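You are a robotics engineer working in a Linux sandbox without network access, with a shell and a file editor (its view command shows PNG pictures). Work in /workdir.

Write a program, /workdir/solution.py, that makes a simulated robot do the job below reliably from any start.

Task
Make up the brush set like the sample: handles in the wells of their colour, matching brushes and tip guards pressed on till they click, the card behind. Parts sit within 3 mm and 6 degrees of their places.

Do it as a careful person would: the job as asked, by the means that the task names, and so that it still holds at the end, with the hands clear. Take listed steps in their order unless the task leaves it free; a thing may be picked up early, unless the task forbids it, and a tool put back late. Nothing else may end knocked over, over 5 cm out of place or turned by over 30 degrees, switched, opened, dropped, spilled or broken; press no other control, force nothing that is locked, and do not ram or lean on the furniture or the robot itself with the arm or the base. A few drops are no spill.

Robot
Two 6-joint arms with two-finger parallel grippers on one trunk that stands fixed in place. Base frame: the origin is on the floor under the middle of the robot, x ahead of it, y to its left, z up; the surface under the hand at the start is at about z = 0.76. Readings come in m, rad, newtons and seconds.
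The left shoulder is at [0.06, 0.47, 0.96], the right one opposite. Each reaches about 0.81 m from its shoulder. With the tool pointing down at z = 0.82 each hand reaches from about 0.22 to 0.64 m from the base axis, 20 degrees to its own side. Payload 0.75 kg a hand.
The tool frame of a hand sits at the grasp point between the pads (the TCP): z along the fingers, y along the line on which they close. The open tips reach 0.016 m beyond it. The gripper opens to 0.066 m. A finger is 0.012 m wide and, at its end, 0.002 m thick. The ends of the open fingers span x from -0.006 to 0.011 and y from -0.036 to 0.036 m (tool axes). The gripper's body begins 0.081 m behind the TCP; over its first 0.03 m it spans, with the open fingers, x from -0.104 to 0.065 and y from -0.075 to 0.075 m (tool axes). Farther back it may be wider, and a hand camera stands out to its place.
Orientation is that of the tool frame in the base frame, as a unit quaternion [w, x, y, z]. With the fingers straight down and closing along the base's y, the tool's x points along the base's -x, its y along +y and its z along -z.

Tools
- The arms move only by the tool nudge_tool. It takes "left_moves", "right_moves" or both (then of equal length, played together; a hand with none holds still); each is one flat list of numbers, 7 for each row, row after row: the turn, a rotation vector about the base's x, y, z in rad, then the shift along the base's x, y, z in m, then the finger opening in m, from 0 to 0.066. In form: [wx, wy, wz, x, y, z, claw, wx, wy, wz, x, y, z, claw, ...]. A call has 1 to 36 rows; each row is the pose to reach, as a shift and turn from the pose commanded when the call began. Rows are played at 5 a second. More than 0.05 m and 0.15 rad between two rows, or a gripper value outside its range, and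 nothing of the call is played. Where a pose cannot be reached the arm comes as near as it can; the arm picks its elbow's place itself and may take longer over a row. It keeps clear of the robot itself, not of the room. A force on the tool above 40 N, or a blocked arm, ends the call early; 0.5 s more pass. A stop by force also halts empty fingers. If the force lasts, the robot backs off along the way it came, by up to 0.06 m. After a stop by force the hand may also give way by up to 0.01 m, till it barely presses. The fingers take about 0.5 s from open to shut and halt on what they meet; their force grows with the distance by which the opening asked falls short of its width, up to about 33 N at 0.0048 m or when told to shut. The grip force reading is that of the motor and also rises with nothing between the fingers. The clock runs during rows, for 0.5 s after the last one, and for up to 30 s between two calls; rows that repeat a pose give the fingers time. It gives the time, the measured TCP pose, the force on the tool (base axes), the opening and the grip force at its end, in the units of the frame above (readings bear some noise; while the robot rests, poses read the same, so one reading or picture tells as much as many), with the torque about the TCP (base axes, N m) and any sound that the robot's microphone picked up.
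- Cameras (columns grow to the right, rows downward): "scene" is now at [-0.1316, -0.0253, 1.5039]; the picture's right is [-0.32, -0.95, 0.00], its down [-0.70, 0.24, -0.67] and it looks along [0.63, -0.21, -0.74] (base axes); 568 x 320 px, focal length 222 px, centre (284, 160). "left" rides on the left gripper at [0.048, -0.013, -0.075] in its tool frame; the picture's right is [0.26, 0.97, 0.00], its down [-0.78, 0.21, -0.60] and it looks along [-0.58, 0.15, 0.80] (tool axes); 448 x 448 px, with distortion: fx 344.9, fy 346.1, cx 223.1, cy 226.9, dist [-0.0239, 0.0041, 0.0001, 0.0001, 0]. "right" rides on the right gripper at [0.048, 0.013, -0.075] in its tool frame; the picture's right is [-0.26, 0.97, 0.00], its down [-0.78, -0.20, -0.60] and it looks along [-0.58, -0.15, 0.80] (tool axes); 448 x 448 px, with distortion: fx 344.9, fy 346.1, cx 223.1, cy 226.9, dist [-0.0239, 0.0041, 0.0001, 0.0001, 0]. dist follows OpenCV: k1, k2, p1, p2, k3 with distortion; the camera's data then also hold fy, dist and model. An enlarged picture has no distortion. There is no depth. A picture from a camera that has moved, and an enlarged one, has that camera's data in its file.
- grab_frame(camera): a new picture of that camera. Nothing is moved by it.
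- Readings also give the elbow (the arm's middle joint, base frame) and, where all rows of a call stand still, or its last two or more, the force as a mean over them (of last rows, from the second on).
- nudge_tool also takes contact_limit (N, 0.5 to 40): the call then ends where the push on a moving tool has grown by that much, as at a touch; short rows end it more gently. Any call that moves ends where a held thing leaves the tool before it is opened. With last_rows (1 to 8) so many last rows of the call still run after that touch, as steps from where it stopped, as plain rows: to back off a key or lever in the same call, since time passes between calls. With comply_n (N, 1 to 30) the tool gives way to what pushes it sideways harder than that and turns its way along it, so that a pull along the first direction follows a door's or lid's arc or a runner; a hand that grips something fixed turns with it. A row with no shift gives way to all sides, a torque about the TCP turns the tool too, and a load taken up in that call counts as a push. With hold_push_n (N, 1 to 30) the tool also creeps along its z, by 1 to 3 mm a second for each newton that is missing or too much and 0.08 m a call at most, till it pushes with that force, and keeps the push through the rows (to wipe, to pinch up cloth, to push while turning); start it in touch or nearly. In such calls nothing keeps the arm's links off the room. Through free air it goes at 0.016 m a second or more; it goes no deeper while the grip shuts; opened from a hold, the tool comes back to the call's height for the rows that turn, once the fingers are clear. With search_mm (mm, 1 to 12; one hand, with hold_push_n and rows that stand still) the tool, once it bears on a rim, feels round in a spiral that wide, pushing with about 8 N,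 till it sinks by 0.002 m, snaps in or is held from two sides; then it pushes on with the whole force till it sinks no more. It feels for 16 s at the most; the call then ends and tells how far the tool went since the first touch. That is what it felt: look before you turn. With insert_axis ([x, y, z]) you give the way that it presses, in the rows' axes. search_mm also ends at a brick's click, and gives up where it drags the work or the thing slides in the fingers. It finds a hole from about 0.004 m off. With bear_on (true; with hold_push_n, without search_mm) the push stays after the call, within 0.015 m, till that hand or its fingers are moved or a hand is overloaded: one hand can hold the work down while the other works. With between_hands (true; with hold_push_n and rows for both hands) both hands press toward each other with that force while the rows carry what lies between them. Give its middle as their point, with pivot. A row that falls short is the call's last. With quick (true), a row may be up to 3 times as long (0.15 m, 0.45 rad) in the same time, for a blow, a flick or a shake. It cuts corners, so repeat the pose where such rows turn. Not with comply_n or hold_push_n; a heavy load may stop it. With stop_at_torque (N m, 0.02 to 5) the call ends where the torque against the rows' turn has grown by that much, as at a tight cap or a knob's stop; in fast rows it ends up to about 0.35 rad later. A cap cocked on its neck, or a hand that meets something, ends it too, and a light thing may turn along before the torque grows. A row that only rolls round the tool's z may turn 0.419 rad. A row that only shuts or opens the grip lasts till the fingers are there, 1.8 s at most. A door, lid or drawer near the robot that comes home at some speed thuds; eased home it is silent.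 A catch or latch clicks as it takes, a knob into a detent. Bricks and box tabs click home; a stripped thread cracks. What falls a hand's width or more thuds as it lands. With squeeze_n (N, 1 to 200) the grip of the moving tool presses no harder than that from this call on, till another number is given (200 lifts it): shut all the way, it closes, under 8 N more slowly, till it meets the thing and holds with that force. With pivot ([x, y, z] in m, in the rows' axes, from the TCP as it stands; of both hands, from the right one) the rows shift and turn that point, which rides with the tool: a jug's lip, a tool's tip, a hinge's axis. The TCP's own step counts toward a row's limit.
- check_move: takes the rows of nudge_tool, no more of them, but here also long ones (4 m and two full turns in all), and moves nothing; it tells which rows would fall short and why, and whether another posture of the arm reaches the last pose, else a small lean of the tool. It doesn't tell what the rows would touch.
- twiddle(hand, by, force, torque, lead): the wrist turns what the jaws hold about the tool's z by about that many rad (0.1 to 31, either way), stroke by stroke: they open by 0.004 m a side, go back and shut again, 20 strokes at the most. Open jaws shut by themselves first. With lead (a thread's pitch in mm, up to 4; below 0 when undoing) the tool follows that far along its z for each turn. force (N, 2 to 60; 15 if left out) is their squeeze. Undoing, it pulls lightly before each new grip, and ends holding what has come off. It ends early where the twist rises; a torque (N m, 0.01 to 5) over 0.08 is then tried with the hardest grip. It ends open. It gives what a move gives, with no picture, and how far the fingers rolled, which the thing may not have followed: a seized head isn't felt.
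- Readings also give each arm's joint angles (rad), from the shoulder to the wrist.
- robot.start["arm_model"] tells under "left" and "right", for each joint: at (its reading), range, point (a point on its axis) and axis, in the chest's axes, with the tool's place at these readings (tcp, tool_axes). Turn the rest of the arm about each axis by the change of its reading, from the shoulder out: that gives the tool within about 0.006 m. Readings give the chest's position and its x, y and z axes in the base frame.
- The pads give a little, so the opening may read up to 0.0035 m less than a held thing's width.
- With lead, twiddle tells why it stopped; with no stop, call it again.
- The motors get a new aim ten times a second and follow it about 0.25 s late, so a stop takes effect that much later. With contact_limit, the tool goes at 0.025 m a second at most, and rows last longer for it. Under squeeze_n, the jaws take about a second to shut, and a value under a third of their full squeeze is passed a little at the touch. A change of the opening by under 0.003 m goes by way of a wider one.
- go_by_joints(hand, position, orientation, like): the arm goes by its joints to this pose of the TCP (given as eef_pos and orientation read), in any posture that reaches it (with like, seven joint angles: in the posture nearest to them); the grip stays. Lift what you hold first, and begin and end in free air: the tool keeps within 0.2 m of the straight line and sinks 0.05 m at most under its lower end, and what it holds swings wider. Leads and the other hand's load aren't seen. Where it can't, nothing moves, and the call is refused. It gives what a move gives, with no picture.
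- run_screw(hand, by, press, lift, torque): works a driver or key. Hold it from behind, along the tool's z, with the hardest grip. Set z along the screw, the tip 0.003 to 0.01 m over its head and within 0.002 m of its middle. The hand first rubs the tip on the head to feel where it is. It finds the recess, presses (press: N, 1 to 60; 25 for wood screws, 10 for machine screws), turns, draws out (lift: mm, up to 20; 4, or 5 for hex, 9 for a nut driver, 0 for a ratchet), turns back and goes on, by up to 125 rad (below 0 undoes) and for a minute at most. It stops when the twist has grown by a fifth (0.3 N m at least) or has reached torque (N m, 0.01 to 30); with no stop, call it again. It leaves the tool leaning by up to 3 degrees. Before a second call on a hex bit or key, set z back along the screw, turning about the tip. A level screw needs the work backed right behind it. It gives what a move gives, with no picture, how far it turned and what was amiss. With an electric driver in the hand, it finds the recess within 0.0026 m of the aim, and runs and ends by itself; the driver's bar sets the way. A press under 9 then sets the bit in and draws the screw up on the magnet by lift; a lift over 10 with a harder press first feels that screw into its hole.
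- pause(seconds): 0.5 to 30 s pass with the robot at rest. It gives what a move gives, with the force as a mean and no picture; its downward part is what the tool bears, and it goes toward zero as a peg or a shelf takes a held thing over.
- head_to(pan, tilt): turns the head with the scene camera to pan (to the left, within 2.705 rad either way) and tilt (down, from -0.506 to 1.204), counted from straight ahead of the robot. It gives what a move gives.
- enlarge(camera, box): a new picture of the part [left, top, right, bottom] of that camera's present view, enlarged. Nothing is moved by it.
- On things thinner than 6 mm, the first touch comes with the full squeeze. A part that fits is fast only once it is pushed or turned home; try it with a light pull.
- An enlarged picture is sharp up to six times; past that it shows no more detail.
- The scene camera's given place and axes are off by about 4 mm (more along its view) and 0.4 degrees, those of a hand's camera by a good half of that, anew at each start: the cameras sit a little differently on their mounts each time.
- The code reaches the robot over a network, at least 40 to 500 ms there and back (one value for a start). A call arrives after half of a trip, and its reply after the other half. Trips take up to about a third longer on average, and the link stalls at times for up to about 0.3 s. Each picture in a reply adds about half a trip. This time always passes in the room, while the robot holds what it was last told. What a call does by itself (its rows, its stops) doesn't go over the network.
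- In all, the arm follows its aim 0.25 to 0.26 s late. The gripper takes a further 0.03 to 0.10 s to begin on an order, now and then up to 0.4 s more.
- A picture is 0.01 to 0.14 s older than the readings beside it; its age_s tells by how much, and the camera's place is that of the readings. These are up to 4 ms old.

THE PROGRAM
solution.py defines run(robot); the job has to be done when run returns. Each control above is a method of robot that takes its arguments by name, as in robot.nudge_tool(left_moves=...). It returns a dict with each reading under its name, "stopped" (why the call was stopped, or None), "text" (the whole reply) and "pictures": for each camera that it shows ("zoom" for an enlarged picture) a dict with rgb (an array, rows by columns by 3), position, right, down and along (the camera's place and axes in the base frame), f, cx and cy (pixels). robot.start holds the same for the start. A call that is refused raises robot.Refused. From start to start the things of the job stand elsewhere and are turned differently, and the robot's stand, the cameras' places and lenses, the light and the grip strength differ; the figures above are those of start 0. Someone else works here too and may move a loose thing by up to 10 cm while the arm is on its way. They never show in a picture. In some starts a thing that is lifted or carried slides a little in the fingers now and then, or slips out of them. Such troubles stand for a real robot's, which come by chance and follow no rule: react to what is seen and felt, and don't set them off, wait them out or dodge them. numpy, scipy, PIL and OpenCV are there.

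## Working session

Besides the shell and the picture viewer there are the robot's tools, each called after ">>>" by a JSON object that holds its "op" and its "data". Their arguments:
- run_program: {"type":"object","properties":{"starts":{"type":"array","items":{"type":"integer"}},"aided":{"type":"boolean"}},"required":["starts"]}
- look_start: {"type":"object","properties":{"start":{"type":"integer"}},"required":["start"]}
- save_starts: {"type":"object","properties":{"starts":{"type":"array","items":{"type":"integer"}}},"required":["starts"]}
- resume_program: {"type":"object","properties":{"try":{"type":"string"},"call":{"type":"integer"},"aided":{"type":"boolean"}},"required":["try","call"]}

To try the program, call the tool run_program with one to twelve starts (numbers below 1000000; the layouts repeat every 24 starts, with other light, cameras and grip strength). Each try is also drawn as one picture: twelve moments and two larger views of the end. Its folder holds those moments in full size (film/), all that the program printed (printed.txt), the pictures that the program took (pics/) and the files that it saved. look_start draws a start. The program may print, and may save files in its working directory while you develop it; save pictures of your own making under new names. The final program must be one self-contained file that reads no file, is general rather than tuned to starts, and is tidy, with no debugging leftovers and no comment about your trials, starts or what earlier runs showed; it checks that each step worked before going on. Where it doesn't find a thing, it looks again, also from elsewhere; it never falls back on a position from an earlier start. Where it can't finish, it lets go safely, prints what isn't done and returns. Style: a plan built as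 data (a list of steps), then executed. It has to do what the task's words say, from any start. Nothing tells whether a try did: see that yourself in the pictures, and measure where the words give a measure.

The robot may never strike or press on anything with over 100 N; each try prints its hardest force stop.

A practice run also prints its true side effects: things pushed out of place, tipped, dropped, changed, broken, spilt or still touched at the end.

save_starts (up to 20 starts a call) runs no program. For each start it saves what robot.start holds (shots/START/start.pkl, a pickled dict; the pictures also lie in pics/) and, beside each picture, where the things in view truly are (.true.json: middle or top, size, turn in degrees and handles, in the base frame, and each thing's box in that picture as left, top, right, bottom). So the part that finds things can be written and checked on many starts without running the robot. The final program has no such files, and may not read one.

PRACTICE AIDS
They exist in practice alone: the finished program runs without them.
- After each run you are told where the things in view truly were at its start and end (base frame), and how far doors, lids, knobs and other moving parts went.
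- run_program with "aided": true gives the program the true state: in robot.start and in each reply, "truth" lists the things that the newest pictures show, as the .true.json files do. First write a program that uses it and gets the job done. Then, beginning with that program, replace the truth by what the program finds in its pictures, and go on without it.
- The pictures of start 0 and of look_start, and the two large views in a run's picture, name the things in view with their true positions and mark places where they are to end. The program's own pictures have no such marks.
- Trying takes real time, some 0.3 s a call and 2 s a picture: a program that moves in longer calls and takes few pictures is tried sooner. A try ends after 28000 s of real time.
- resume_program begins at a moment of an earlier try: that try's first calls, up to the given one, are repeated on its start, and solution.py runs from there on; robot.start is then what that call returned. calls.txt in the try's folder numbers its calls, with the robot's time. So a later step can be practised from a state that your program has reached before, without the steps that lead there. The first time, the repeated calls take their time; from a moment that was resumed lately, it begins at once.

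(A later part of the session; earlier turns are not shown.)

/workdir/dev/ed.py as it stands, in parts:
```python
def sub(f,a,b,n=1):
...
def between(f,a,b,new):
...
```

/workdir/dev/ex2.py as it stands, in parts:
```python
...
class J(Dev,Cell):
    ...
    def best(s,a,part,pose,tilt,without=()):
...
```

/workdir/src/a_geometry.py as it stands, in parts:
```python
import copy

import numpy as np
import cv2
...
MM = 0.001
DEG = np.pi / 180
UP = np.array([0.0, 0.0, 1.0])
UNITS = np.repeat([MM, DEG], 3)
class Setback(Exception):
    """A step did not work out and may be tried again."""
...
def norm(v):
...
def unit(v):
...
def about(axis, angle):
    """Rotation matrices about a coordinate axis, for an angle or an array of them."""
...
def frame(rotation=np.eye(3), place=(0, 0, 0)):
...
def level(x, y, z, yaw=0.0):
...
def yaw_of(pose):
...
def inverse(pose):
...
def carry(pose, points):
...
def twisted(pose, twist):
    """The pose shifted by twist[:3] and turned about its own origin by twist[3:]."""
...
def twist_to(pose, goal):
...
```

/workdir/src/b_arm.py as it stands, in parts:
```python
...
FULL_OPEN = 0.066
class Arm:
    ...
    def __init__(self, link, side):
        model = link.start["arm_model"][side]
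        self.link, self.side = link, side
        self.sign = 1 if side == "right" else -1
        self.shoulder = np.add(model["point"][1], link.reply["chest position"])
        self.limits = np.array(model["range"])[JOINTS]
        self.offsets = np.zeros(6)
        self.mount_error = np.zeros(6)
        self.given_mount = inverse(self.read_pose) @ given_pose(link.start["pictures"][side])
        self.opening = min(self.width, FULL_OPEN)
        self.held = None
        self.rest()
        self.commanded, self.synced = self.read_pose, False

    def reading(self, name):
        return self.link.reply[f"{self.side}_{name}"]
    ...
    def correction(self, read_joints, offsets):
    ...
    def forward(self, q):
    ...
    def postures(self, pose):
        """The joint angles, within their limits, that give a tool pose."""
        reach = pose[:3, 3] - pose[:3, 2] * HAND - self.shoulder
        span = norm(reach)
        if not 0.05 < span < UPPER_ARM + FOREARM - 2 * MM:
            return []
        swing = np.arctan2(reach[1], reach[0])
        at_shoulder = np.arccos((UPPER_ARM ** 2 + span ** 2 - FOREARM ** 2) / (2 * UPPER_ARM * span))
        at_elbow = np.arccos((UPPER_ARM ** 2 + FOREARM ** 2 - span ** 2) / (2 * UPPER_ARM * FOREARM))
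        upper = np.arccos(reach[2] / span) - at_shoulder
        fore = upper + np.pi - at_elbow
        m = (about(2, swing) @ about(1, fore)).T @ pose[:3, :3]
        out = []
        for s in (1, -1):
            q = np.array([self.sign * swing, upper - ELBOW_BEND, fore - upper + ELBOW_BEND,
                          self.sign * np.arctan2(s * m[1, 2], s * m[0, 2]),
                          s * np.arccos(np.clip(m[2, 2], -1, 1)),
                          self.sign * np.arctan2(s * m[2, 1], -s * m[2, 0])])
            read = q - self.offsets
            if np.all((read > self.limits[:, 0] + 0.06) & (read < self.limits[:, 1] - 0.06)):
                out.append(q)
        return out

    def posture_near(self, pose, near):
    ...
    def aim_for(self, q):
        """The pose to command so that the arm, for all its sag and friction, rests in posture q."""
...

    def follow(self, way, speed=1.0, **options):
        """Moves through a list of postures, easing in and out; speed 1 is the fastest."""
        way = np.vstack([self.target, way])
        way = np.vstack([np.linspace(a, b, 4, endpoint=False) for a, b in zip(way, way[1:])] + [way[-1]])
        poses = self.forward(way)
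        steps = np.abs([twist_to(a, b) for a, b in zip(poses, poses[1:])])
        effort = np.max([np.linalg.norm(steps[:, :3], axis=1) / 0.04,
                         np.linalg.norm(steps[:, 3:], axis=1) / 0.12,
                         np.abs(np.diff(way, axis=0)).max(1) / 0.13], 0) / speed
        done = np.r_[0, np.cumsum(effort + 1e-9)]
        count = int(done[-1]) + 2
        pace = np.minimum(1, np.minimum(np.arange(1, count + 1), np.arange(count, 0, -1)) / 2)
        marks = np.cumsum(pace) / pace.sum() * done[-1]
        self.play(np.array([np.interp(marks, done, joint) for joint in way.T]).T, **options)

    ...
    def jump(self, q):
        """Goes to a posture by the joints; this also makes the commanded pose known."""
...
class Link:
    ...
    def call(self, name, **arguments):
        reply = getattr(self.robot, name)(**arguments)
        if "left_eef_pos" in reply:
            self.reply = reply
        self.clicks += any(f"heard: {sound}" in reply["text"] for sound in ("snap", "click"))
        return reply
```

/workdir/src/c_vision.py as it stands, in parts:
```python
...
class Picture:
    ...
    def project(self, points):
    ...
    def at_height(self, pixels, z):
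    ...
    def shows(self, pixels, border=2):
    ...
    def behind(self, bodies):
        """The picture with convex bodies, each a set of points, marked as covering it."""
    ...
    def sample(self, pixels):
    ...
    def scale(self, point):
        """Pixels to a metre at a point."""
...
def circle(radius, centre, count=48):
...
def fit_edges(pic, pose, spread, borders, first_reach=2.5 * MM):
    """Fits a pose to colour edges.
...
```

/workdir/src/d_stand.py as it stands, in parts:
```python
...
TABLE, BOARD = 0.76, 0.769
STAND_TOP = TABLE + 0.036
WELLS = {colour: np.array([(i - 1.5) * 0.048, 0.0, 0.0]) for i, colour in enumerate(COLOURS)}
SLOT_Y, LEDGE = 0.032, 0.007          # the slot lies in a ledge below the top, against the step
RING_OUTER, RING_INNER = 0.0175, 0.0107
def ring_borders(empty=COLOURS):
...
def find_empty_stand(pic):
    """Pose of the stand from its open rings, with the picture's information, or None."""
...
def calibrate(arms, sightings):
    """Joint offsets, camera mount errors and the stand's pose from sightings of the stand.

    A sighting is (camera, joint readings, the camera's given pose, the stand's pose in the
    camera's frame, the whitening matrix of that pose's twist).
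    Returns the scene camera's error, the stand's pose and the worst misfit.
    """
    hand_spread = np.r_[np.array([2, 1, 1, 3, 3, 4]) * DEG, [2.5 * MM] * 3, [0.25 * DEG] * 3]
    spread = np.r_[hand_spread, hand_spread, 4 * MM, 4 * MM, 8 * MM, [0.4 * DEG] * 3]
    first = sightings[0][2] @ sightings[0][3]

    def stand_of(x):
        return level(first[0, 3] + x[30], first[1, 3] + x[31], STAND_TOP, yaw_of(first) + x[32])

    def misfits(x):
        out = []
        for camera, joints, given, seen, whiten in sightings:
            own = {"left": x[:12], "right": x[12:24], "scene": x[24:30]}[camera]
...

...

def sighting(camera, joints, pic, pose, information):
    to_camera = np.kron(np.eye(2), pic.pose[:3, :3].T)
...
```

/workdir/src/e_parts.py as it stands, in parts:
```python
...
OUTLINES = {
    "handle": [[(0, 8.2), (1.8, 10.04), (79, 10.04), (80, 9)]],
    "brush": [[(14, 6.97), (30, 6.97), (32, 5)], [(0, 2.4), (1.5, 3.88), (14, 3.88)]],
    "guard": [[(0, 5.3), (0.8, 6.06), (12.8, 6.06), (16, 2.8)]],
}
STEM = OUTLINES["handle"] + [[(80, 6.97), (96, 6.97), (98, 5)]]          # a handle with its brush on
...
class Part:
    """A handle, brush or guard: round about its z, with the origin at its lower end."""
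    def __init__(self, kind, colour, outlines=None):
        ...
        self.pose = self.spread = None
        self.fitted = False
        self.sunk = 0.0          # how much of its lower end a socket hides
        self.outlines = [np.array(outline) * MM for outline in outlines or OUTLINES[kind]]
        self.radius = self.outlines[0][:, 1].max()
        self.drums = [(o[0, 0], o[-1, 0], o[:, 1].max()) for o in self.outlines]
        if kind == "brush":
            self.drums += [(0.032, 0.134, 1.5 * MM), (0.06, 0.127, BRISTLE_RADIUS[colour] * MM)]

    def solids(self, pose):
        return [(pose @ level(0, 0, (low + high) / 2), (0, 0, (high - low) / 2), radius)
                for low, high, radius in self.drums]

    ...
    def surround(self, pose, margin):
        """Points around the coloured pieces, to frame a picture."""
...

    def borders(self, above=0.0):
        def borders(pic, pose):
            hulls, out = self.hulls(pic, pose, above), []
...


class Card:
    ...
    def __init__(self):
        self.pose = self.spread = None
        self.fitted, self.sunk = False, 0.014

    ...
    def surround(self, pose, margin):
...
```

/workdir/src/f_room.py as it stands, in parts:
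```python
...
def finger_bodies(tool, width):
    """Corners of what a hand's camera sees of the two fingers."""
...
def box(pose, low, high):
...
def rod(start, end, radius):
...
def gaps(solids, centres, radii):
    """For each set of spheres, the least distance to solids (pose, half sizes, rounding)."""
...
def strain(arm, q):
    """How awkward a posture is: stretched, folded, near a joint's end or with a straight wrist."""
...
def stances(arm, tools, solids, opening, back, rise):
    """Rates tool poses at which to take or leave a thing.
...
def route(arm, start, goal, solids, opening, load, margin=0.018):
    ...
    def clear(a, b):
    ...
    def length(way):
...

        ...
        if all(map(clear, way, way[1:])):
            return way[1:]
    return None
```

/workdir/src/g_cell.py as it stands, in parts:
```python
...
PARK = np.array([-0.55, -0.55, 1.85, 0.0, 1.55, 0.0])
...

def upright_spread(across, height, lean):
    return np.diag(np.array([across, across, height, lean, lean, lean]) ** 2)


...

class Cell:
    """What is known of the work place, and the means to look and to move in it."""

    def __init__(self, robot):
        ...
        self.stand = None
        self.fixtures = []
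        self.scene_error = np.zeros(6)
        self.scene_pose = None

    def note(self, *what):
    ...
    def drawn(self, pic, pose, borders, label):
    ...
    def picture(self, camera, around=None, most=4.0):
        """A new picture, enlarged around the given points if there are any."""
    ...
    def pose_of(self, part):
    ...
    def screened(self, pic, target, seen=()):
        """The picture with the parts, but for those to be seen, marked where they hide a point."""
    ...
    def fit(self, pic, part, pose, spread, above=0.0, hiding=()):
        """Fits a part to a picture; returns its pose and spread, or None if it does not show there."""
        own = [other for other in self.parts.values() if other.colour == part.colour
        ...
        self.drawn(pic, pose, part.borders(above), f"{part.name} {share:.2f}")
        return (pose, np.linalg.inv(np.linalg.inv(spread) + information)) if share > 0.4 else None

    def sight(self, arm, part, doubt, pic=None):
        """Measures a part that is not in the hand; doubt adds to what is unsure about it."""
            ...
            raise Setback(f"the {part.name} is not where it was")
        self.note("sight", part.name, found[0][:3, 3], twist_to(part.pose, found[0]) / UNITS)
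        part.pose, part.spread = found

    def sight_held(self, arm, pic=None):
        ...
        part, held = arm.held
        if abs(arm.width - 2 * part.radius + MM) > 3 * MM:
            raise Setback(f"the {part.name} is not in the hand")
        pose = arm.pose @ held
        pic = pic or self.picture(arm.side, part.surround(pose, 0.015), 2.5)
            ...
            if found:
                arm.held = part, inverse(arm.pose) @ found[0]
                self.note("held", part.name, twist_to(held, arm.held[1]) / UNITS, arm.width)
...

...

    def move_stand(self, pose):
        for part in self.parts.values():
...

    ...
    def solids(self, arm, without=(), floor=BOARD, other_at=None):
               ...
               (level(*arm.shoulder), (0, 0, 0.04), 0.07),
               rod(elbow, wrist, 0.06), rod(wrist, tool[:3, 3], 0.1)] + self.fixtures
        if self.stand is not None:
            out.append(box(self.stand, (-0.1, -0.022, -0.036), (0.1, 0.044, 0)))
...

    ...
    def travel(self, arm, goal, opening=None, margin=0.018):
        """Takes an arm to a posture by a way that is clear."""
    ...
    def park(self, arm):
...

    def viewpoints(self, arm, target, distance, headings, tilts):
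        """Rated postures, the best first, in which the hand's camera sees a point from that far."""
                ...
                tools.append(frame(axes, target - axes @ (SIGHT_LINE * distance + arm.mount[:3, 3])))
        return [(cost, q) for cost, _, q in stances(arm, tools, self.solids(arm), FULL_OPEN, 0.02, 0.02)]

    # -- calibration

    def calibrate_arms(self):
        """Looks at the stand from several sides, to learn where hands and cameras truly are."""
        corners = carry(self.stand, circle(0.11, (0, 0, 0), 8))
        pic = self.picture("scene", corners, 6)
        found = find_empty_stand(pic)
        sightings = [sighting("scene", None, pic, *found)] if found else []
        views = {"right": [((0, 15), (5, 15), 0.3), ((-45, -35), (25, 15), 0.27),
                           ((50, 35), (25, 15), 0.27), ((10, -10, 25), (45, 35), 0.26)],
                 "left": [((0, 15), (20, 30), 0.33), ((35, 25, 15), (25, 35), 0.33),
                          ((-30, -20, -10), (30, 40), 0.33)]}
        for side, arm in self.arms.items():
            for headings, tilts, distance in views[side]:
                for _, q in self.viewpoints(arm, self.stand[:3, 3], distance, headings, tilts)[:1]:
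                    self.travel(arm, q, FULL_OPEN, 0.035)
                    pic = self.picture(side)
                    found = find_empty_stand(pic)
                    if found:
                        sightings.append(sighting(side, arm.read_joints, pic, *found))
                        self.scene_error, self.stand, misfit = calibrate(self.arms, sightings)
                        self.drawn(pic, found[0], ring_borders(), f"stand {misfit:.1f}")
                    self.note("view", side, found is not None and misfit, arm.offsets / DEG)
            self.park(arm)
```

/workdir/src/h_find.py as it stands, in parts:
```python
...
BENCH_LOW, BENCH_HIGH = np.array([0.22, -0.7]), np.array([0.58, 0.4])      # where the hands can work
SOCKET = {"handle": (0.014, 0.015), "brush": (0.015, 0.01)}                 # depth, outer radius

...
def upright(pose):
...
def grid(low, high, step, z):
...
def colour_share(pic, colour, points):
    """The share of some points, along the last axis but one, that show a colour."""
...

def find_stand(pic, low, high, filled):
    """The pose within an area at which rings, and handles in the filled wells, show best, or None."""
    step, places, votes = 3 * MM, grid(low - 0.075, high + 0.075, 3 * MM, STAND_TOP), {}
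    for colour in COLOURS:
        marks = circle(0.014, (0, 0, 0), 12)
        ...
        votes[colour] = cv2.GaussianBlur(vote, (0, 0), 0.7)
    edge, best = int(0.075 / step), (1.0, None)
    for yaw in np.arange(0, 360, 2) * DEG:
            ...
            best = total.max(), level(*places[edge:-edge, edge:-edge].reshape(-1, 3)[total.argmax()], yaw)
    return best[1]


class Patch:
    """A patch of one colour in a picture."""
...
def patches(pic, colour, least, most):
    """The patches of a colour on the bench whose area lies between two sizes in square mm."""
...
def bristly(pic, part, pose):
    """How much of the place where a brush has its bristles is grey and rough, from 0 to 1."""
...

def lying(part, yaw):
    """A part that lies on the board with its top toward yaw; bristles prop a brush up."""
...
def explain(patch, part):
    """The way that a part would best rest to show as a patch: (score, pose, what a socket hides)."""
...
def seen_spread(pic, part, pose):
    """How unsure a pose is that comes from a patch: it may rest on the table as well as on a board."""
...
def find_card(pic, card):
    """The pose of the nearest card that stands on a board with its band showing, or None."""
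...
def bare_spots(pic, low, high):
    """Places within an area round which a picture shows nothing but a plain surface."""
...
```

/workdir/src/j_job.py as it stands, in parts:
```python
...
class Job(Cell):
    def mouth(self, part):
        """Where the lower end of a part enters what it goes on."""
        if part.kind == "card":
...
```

View /workdir/v.png

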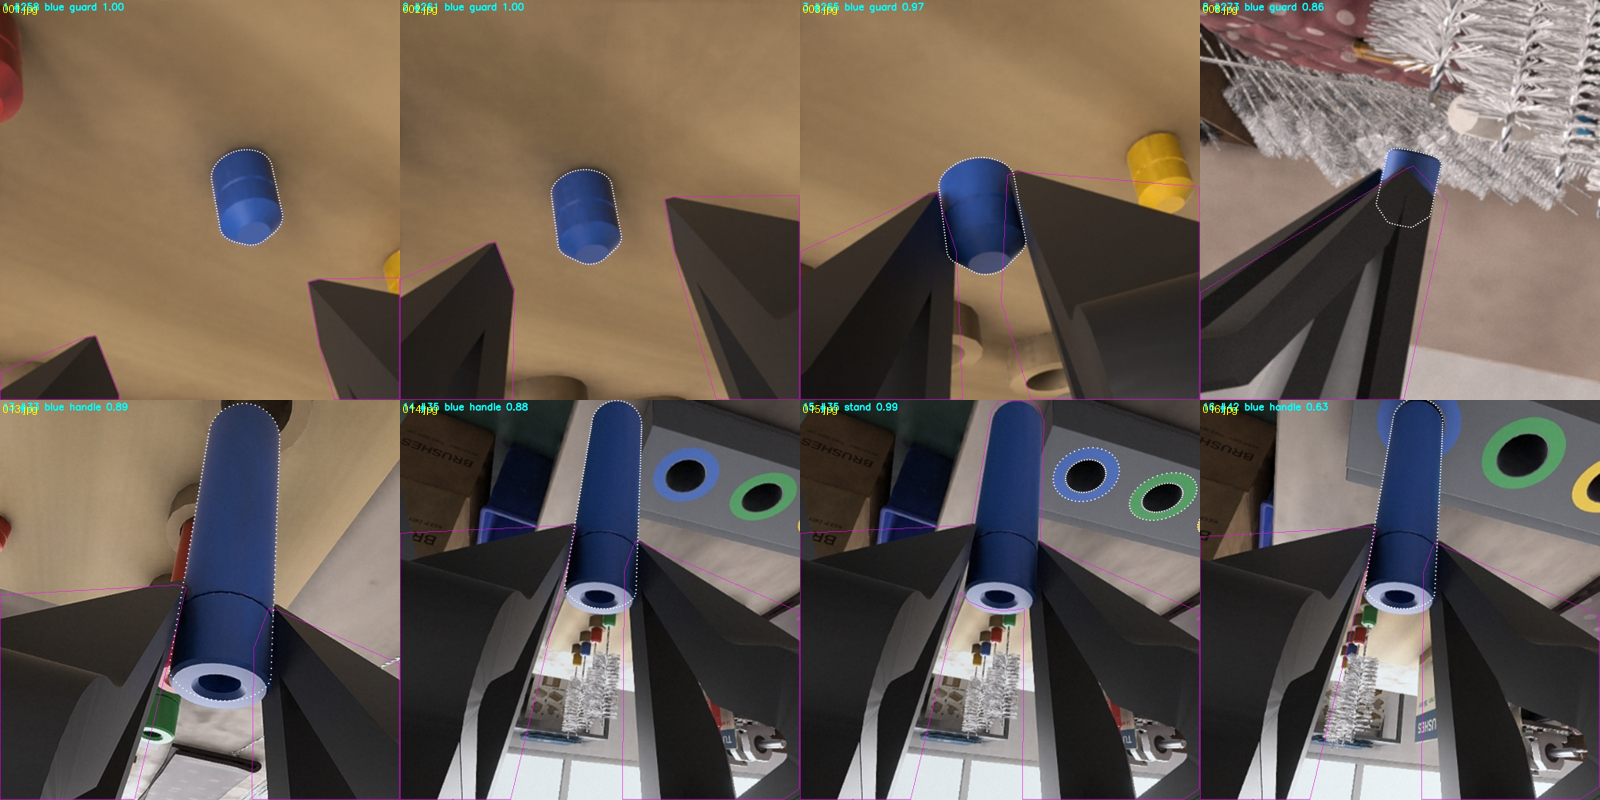

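```bash
cd /workdir/dev; python3 - <<'EOF'
from ed import *
# ---- geometry / arm
sub('src/a_geometry.py',"import copy\n","import copy\nfrom collections import namedtuple\n")
sub('src/b_arm.py',"""        reply = getattr(self.robot, name)(**arguments)
""","""        try:
            reply = getattr(self.robot, name)(**arguments)
        except self.robot.Refused as refusal:
            raise Setback(f"{name} was refused: {refusal}") from None
""")
sub('src/b_arm.py',"""            if why:
                self.rest()
                self.commanded, self.synced = self.aim_for(self.target), False
                raise""","""            if why:
                self.lose_aim()
                raise""")
sub('src/b_arm.py',"""    def follow(self""","""    def lose_aim(self):
        \"\"\"After a move that ended early, guesses the commanded pose from where the arm is.\"\"\"
        self.rest()
        self.commanded, self.synced = self.aim_for(self.target), False

    def follow(self""")
# ---- calibrate: no side effects
between('src/d_stand.py','    Returns the scene camera','    hand_spread',"""    Returns the errors by camera, the stand's pose and the worst misfit.
    \"\"\"
""")
between('src/d_stand.py','    def misfits(x):','def sighting(','''    def errors_of(x):
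        return {"left": x[:12], "right": x[12:24], "scene": x[24:30]}

    def misfits(x):
        out = []
        for camera, joints, given, seen, whiten in sightings:
            own = errors_of(x)[camera]
            eye = given @ twisted(np.eye(4), own[-6:])
            if camera != "scene":
                eye = arms[camera].correction(joints, own[:6]) @ eye
            out.append(whiten @ twist_to(seen, inverse(eye) @ stand_of(x)))
        return np.array(out)

    x = least_squares(lambda x: np.r_[misfits(x).ravel(), x[:30] / spread], np.zeros(33),
                      x_scale=0.01, method="lm").x
    return errors_of(x), stand_of(x), float(np.linalg.norm(misfits(x), axis=1).max())


''')
# ---- parts
sub('src/e_parts.py',"""        self.fitted = False
        self.sunk = 0.0          # how much of its lower end a socket hides
""","""        self.fitted = False
        self.sunk = 0.0          # how much of its lower end a socket hides
        self.doubtful = False    # whether it needs a close look before it is taken
        self.troubles = 0
        self.not_at = []         # places where a close look did not find it
""")
sub('src/e_parts.py',"""    def solids(self, pose):
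        return [(pose @ level(0, 0, (low""","""    def middle(self, pose):
        return carry(pose, UP * sum(self.drums[0][:2]) / 2)

    def solids(self, pose):
        return [(pose @ level(0, 0, (low""")
sub('src/e_parts.py',"self.fitted, self.sunk = False, 0.014","self.fitted, self.sunk, self.troubles = False, 0.014, 0")
between('src/e_parts.py','    def borders(self, above=0.0):\n        """Its outline',None,'''    def borders(self, sides=True):
        """Its outline in a picture, or just its top, and the lower edge of the band where that shows."""
        def borders(pic, pose):
            corners = self.corners(self.sunk)
            order = cv2.convexHull(pic.project(carry(pose, corners)).astype(np.float32), returnPoints=False)[:, 0]
            lines = [(a, b) for a, b in zip(corners[order], corners[np.roll(order, -1)])
                     if norm(b - a) > 0.01 and (max if sides else min)(a[2], b[2]) > self.BAND]
            if carry(inverse(pose), pic.pose[:3, 3])[1] < 0:
                lines.append([np.array([x, self.LOW[1], self.BAND]) for x in (self.LOW[0], self.HIGH[0])])
            paths = [np.linspace(a, b, int(norm(b - a) / 0.003)) for a, b in lines]
            return [(None, np.vstack([p[:-1] for p in paths]), np.vstack([p[1:] for p in paths]))]
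        return borders


''')
# ---- route fallback
sub('src/f_room.py',"""            return way[1:]
    return None
""","""            return way[1:]
    dice = np.random.default_rng(0)
    for grown, other in [(outs, ins), (ins, outs)] * 150:
        way = grown[dice.integers(len(grown))]
        q = way[-1] + (high - way[-1]) * dice.uniform(0, 0.3) + dice.normal(0, (0.15, 0.12, 0.12, 0.4, 0.4, 0.4))
        if arm.allows(q) and strain(arm, np.r_[q[:4], 1, 0]) < 4 and clear(way[-1], q):
            grown.append(way + [q])
            for rest in sorted(other, key=lambda rest: length([q, rest[-1]]))[:2]:
                if clear(q, rest[-1]):
                    whole = grown[-1] + rest[::-1]
                    return (whole if grown is outs else whole[::-1])[1:]
    return None
""")
sub('src/b_arm.py',"""            read = q - self.offsets
            if np.all((read > self.limits[:, 0] + 0.06) & (read < self.limits[:, 1] - 0.06)):
                out.append(q)
        return out
""","""            if self.allows(q):
                out.append(q)
        return out

    def allows(self, q):
        read = q - self.offsets
        return np.all((read > self.limits[:, 0] + 0.06) & (read < self.limits[:, 1] - 0.06))
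""")
# ---- cell
sub('src/g_cell.py',"        self.fixtures = []\n","        self.sockets = []\n        self.clutter = None          # how far ahead the bench's other things begin\n        self.calibrated = False\n")
sub('src/g_cell.py',"class Cell:","Seen = namedtuple(\"Seen\", \"pose spread share\")\n\n\nclass Cell:")
sub('src/g_cell.py',"returns its pose and spread, or None if it does not show there","returns None if it does not show there")
sub('src/g_cell.py',"return (pose, np.linalg.inv(np.linalg.inv(spread) + information)) if share","return Seen(pose, np.linalg.inv(np.linalg.inv(spread) + information), share) if share")
sub('src/g_cell.py',"""        self.note("sight", part.name, found[0][:3, 3], twist_to(part.pose, found[0]) / UNITS)
        part.pose, part.spread = found
""","""        self.note("sight", part.name, found.pose[:3, 3], twist_to(part.pose, found.pose) / UNITS, found.share)
        part.pose, part.spread = found.pose, found.spread
        return found.share

    def holder(self):
        return next((arm for arm in self.arms.values() if arm.held), None)

    def check_grip(self, arm, part):
        if abs(arm.width - 2 * part.radius + MM) > min(2.5 * MM, 0.9 * part.radius):
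            raise Setback(f"the {part.name} is not in the hand")
""")
sub('src/g_cell.py',"""        if abs(arm.width - 2 * part.radius + MM) > 3 * MM:
            raise Setback(f"the {part.name} is not in the hand")
        pose = arm""","""        self.check_grip(arm, part)
        pose = arm""")
sub('src/g_cell.py',"inverse(arm.pose) @ found[0]","inverse(arm.pose) @ found.pose")
sub('src/g_cell.py',"""    def move_stand(self""",'''    def fit_set(self, pic, pose):
        """The stand's pose, more roughly, by its rings and by the handles in them."""
        filled = [colour for colour in COLOURS if self.parts["handle", colour].fitted]
        rings = ring_borders([colour for colour in COLOURS if colour not in filled])
        stems = [(self.stem(colour), level(*WELLS[colour] - UP * WELL_DEPTH)) for colour in filled]

        def borders(pic, pose):
            return rings(pic, pose) + [(colour, carry(seat, a), carry(seat, b)) for stem, seat in stems for
                                       colour, a, b in stem.borders(WELL_DEPTH + 6 * MM)(pic, pose @ seat)]

        found, _, share = fit_edges(pic, pose, upright_spread(3 * MM, 1.5 * MM, 0.7 * DEG), borders, 6 * MM)
        self.drawn(pic, found, borders, f"set {share:.2f}")
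        self.note("set", twist_to(pose, found) / UNITS, share)
        if share < 0.25:
            raise Setback("the stand is not where it was")
        return found

    def stem(self, colour):
        """What shows in one colour of a handle and of the brush on it."""
        return Part("handle", colour, STEM[:1 + self.parts["brush", colour].fitted])

    def move_stand(self''')
sub('src/d_stand.py',"SLOT_Y, LEDGE = 0.032, 0.007 ","WELL_DEPTH, SLOT_DEPTH = 0.028, 0.021\nSLOT_Y, LEDGE = 0.032, 0.007 ")
sub('src/g_cell.py',"rod(wrist, tool[:3, 3], 0.1)] + self.fixtures\n","rod(wrist, tool[:3, 3], 0.1)] + self.sockets\n        if self.clutter is not None:\n            out.append(box(np.eye(4), (self.clutter, -2, 0), (2, 2, 1.0)))\n")
sub('src/g_cell.py',"def viewpoints(self, arm, target, distance, headings, tilts):","def viewpoints(self, arm, target, distance, headings, tilts, other_at=None):")
sub('src/g_cell.py',"        return [(cost, q) for cost, _, q in stances(arm, tools, self.solids(arm), FULL_OPEN, 0.02, 0.02)]","        solids = self.solids(arm, other_at=other_at)\n        return [(cost, q) for cost, _, q in stances(arm, tools, solids, FULL_OPEN, 0.02, 0.02)]")
between('src/g_cell.py','    # -- calibration',None,'''    # -- calibration

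    def calibrate_arms(self):
        """Looks at the stand from several sides, to learn where hands and cameras truly are."""
        pic = self.picture("scene", carry(self.stand, circle(0.11, (0, 0, 0), 8)), 6)
        found = find_empty_stand(pic)
        sightings = [sighting("scene", None, pic, *found)] if found else []
        for side, arm in self.arms.items():
            wanted = len(sightings) + VIEWS_NEEDED[side]
            for headings, tilts, distance in VIEWS:
                for _, q in self.viewpoints(arm, self.stand[:3, 3], distance + (side == "left") * 0.04,
                                            np.multiply(headings, arm.sign), tilts)[:len(sightings) < wanted]:
                    self.travel(arm, q, FULL_OPEN, 0.035)
                    pic = self.picture(side)
                    found = find_empty_stand(pic)
                    if found:
                        self.drawn(pic, found[0], ring_borders(), "stand")
                        sightings.append(sighting(side, arm.read_joints, pic, *found))
                        self.learn(sightings)
            self.park(arm)
            if len(sightings) < wanted - 1:
                raise Setback(f"the {side} hand cannot see the stand")
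        self.calibrated, self.sockets = True, []

    def learn(self, sightings):
        errors, stand, misfit = calibrate(self.arms, sightings)
        self.note("view", sightings[-1][0], misfit, errors["right"][:6] / DEG, errors["left"][:6] / DEG)
        if misfit > 7:
            raise Setback("the stand has moved between two looks")
        self.stand, self.scene_error = stand, errors["scene"]
        for side, arm in self.arms.items():
            arm.target = arm.target + errors[side][:6] - arm.offsets
            arm.offsets, arm.mount_error = errors[side][:6], errors[side][6:]


''')
sub('src/g_cell.py',"""

def upright_spread""","""
# Looks at the stand for calibration: choices of heading and of tilt, and the distance.
VIEWS = (((0, 15, -15), (5, 15, 25), 0.3), ((-45, -35, -25, -15), (25, 15, 35), 0.28),
         ((50, 35, 20, 10), (25, 15, 35), 0.28), ((10, -10, 25), (45, 35), 0.27),
         ((0, 20, -20), (30, 40), 0.35), ((30, -30), (30, 45), 0.35))
VIEWS_NEEDED = {"right": 4, "left": 4}


def upright_spread""")
EOF
cd /workdir; python3 - <<'EOF'
import re
s=open('src/h_find.py').read()
s=s.replace('''def find_stand(pic, low, high, filled):
    """The pose within an area at which rings, and handles in the filled wells, show best, or None."""
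    step, places, votes = 3 * MM, grid(low - 0.075, high + 0.075, 3 * MM, STAND_TOP), {}
''','''def find_stand(pic, filled):
    """The pose at which rings, and handles in the filled wells, show best; with a score up to 4."""
    step, votes = 3 * MM, {}
    shown = pic.at_height([(0, 0), pic.size * (0, 1), pic.size * (1, 0), pic.size], STAND_TOP)[:, :2]
    places = grid(np.maximum(shown.min(0), BENCH_LOW) - 0.075, np.minimum(shown.max(0), BENCH_HIGH - 0.02) + 0.075,
                  step, STAND_TOP)
''').replace("edge, best = int(0.075 / step), (1.0, None)","edge, best = int(0.075 / step), (0.0, None)").replace("    return best[1]\n\n\nclass Patch","    return best\n\n\nclass Patch")
s=s.replace('''def lying(part''','''def groove(pic, pose):
    """How dark the line is that a handle has near its top."""
    facing = np.arctan2(*carry(inverse(pose), pic.pose[:3, 3])[1::-1]) + np.linspace(-0.7, 0.7, 15)
    points = [[(0.01 * np.cos(a), 0.01 * np.sin(a), z) for a in facing] for z in np.linspace(0.056, 0.064, 41)]
    light = pic.sample(pic.project(carry(pose, points))).mean((1, 2))
    return float(1 - light.min() / np.median(light))


def lying(part''')
open('src/h_find.py','w').write(s)
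EOF
cat > src/i_survey.py <<'EOF'
# ---------------------------------------------------------------- knowing where things are

HEAD = {"pan": -0.2, "tilt": 0.95}
TILES = [np.array([(x, y, z) for x, z in ((0.24, TABLE), (0.56, TABLE + 0.13)) for y in (left, left - 0.38)])
         for left in (0.36, 0.04, -0.3)]
SHARED_AREA = np.array([0.32, -0.1]), np.array([0.46, 0.12])       # where both hands reach

# What a part goes on, the height of that one's mouth, and how deep it goes.
SEATS = {"handle": (None, 0.0, WELL_DEPTH), "brush": ("handle", 0.08, 0.014),
         "guard": ("brush", 0.134, 0.008), "card": (None, 0.0, SLOT_DEPTH)}
HIDDEN_WHEN_FITTED = {"handle": WELL_DEPTH + 2 * MM, "brush": 0.014, "guard": 0.0, "card": SLOT_DEPTH + LEDGE}


class Survey(Cell):

    def __init__(self, robot):
        super().__init__(robot)
        self.spots = []

    def base(self, part):
        return self.parts.get((SEATS[part.kind][0], part.colour))

    def mouth(self, part):
        """Where the lower end of a part enters what it goes on."""
        if part.kind == "card":
            return self.stand @ level(0, SLOT_Y, -LEDGE)
        if part.kind == "handle":
            return self.stand @ level(*WELLS[part.colour])
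        return self.base(part).pose @ level(0, 0, SEATS[part.kind][1])

    def seat(self, part):
        return self.mouth(part) @ level(0, 0, -SEATS[part.kind][2])

    def near_seat(self, part, pose, within):
        return (pose is not None and (self.base(part) is None or self.base(part).fitted)
                and norm(pose[:3, 3] - self.seat(part)[:3, 3]) < within)

    def loose(self, kinds=tuple(OUTLINES)):
        held = [arm.held[0] for arm in self.arms.values() if arm.held]
        return [p for p in self.parts.values() if p.kind in kinds and not p.fitted and p not in held]

    def survey(self):
        """Parks the hands, looks over the bench and brings all places up to date."""
        if self.scene_pose is None:
            for arm in self.arms.values():
                arm.jump(PARK)
            self.link.call("head_to", **HEAD)
            self.picture("scene")
        for arm in self.arms.values():
            self.park(arm)
        tiles = [self.picture("scene", corners, 6) for corners in TILES]
        self.locate_stand(tiles)
        if self.card in self.loose(["card"]):
            self.locate_card(tiles)
        missing = [part for part in self.loose() if not self.left_on_seat(part, tiles)]
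        for part in missing:
            part.pose = None
        self.locate_parts(tiles, missing)
        self.note_fixtures()
        self.find_spots(tiles[0])
        for pic in tiles:
            self.drawn(self.screened(pic, pic.pose[:3, 3] + 10), None, None, "tile")

    def locate_stand(self, tiles):
        filled = [colour for colour in COLOURS if self.parts["handle", colour].fitted]
        score, pose = max((find_stand(pic, filled) for pic in tiles), key=lambda found: found[0])
        self.note("stand score", score)
        if score < 1.0:
            raise Setback("the stand is not to be seen")
        if self.calibrated and norm(twist_to(self.stand, pose) / UNITS) < 6:
            pose = self.stand
        pic = self.picture("scene", carry(pose, [*circle(0.11, (0, 0, 0), 8), UP * 0.22]), 6)
        seen = self.fit_set(pic, pose)
        seen = level(*pic.at_height(pic.project(seen[:3, 3]), STAND_TOP), yaw_of(seen))
        if not self.calibrated or norm(twist_to(self.stand, seen) / UNITS) > 2.5:
            self.move_stand(seen)
        for part in self.parts.values():
            if part.fitted and part.colour and (self.base(part) and not self.base(part).fitted
                                                or self.shows_on_seat(pic, part) < 0.35):
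                print(f"the {part.name} is not in its place")
                part.fitted = False

    def shows_on_seat(self, pic, part):
        """How well a part shows in its place, from 0 to 1; a half where other things hide that."""
        seat = self.seat(part)
        low, high = {"handle": (0.045, 0.075), "brush": (0.018, 0.03), "guard": (0.005, 0.012)}[part.kind]
        marks = carry(seat, np.linspace(UP * low, UP * high, 8))
        own = [other for other in self.parts.values() if other.colour == part.colour]
        if self.screened(pic, marks.mean(0), own).shows(pic.project(marks)).mean() < 0.8:
            return 0.5
        share = colour_share(pic, part.colour, grid((-0.004,) * 2, (0.005,) * 2, MM, 0)[:, :, None] + marks).max()
        return min(share, 0.2 + bristly(pic, part, seat)) if part.kind == "brush" else share

    def left_on_seat(self, part, tiles):
        """Whether a part that was last seen over its place is now found sitting there."""
        if not self.calibrated or not self.near_seat(part, part.pose, 0.06):
            return False
        if self.shows_on_seat(self.picture("scene", part.surround(self.seat(part), 0.12), 6), part) < 0.7:
            return False
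        part.pose, part.spread = self.seat(part), upright_spread(MM, 2 * MM, DEG)
        part.sunk, part.fitted, part.doubtful = HIDDEN_WHEN_FITTED[part.kind], part.kind == "handle", False
        return True

    def locate_card(self, pics):
        found = [pose for pose in (find_card(pic, self.card) for pic in pics) if pose is not None]
        if found and not self.near_seat(self.card, self.card.pose, 0.01):
            self.card.pose, self.card.sunk = min(found, key=lambda pose: pose[0, 3]), SOCKET["card"][0]

    def without_known(self, pic, sought):
        """The picture with all that is known to be there, and has a colour, marked as covered."""
        bodies = [carry(self.stand, circle(RING_OUTER + 4 * MM, well, 12)) for well in WELLS.values()]
        for part in self.parts.values():
            if part not in sought and part.pose is not None:
                pose = self.pose_of(part)
                bodies.append(carry(pose, part.corners(0.06)) if part is self.card else part.surround(pose, 3 * MM))
        return pic.behind(bodies)

    def locate_parts(self, pics, sought, around=None):
        """Looks for parts in pictures, the bigger ones first; all over the bench or around a point."""
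        pics = [self.without_known(pic, sought) for pic in pics]
        for colour in {part.colour for part in sought}:
            seen = [patch for pic in pics for patch in patches(pic, colour, 40, 2600)]
            for part in (part for part in sought if part.colour == colour):
                ways = [(*explain(patch, part), patch.pic) for patch in seen]
                ways = [way for way in ways if way[0] > 0.45
                        and all(norm(part.middle(way[1]) - place) > 0.012 for place in part.not_at)
                        and (around is None or norm(part.middle(way[1]) - around) < 0.04)]
                if ways:
                    score, part.pose, part.sunk, pic = max(ways, key=lambda way: way[0])
                    part.spread = seen_spread(pic, part, part.pose)
                    part.doubtful = not upright(part.pose) or part.troubles > 0
                    seen = [patch for patch in seen
                            if norm(patch.pic.project(part.middle(part.pose)) - patch.middle)
                            > 0.012 * patch.pic.scale(part.pose[:3, 3])]
                    self.note("found", part.name, part.pose[:3, 3], upright(part.pose), part.sunk, score)

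    def note_fixtures(self):
        """Notes the sockets that parts stand in, and how far back the work reaches."""
        standing = [part for part in self.loose() if part.pose is not None]
        self.sockets = [socket for socket in self.sockets
                        if all(norm((socket[0] - part.pose)[:2, 3]) > 0.02 for part in standing)]
        self.sockets += [(level(*part.pose[:2, 3], BOARD), (0, 0, part.sunk), SOCKET[part.kind][1])
                         for part in standing if part.sunk and part.pose[2, 3] < STAND_TOP]
        reach = [part.pose[0, 3] + 0.09 for part in standing] + [self.stand[0, 3] + 0.13, self.clutter or 0]
        self.clutter = max(reach + [self.card.pose[0, 3] + 0.125] * (self.card.pose is not None))

    def find_spots(self, pic):
        """Some bare places, apart from each other, where one hand can leave a part for the other."""
        places, room = bare_spots(pic, *SHARED_AREA)
        things = [s for s in self.solids(self.arms["right"])[1:] if s[0][2, 3] < STAND_TOP + 0.1]
        gap = gaps(things, places[:, None] + UP * 0.01, 0)
        far = np.max([np.linalg.norm((places - arm.shoulder)[:, :2], axis=1) for arm in self.arms.values()], 0)
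        cost = far + 2 * np.maximum(0.05 - gap, 0) + 3 * np.maximum(0.028 - room, 0)
        self.spots = []
        for place in places[[i for i in np.argsort(cost) if gap[i] > 0.018]]:
            if len(self.spots) < 5 and all(norm(place - spot) > 0.035 for spot in self.spots):
                self.spots.append(place)
        self.note("spots", *self.spots)

    def clear_views(self, arm, part, distance):
        """Rated postures from which a hand's camera sees a part, each with the way that it looks."""
        middle, eye, out = part.middle(part.pose), self.eye(arm.side), []
        marks = part.surround(part.pose, 2 * MM)
        for cost, q in self.viewpoints(arm, middle, distance, range(-80, 81, 20), (0, 15, 30)):
            tool = arm.forward(q)
            eye.pose = tool @ arm.mount
            view = self.screened(eye.behind(finger_bodies(tool, FULL_OPEN)), middle, [part])
            out.append((0.2 * cost - 4 * view.shows(view.project(marks), 10).mean(), unit(middle - eye.pose[:3, 3]), q))
        return out

    def inspect(self, part):
        """Looks at a part from close by and from two sides, to tell how it rests."""
        options = [(arm, self.clear_views(arm, part, 0.19)) for arm in self.arms.values()]
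        arm, views = min(options, key=lambda option: min((view[0] for view in option[1]), default=99))
        if not views:
            raise Setback(f"no hand can look at the {part.name}")
        self.park(self.other(arm))
        _, first, q = min(views, key=lambda view: view[0] + 2 * view[1][2] + abs(view[1] @ part.pose[:3, 2]))
        self.travel(arm, q, FULL_OPEN)
        middle = part.middle(part.pose)
        pic = self.picture(arm.side, middle + circle(0.1 if part.kind == "brush" else 0.06, (0, 0, 0), 8), 2)
        part.pose = None
        self.locate_parts([pic], [part], middle)
        if part.pose is None:
            part.not_at.append(middle)
            raise Setback(f"the {part.name} is not where it seemed to be")
        self.tell_ends(pic, part)
        self.travel(arm, min(views, key=lambda view: view[0] + 6 * max(view[1] @ first, 0.75))[2])
        self.sight(arm, part, upright_spread(MM, MM, DEG))
        part.doubtful = False

    def tell_ends(self, pic, part):
        """Fits a part to a picture; if it lies, either way round."""
        poses = [part.pose]
        if not upright(part.pose) and part.kind != "brush":
            poses.append(part.pose @ level(0, 0, part.drums[0][1]) @ frame(about(1, np.pi)))
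        fits = [self.fit(pic, part, pose, seen_spread(pic, part, pose), part.sunk) for pose in poses]
        if not any(fits):
            raise Setback(f"cannot tell how the {part.name} rests")
        part.pose, part.spread, _ = max(filter(None, fits), key=lambda seen: groove(pic, seen.pose)
                                        if part.kind == "handle" else seen.share)

    def search(self, parts):
        """Looks for parts that the head's camera does not see with the hands' cameras."""
        for side, y in (("right", self.stand[1, 3]), ("left", self.stand[1, 3] + 0.1), ("right", -0.42),
                        ("left", 0.2), ("right", -0.58)):
            arm = self.arms[side]
            for x in (0.46, 0.34):
                for _, q in self.viewpoints(arm, np.array([x, y, BOARD]), 0.36, (0, -20, 20), (0, 10, 20, 30))[:1]:
                    self.park(self.other(arm))
                    self.travel(arm, q, FULL_OPEN, 0.03)
                    self.locate_parts([self.picture(side)], parts)
                    if any(part.pose is not None for part in parts):
                        return
        raise Setback(f"the {parts[0].name} is not to be found")


EOF
python3 - <<'EOF'
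s=open('/workdir/src/h_find.py').read()
s=s.replace('''SOCKET = {"handle": (0.014, 0.015), "brush": (0.015, 0.01)}                 # depth, outer radius''','''SOCKET = {"handle": (0.013, 0.015), "brush": (0.015, 0.01), "card": (0.014, None)}      # depth, outer radius''')
open('/workdir/src/h_find.py','w').write(s)
EOF
```

```text
(no output)
```

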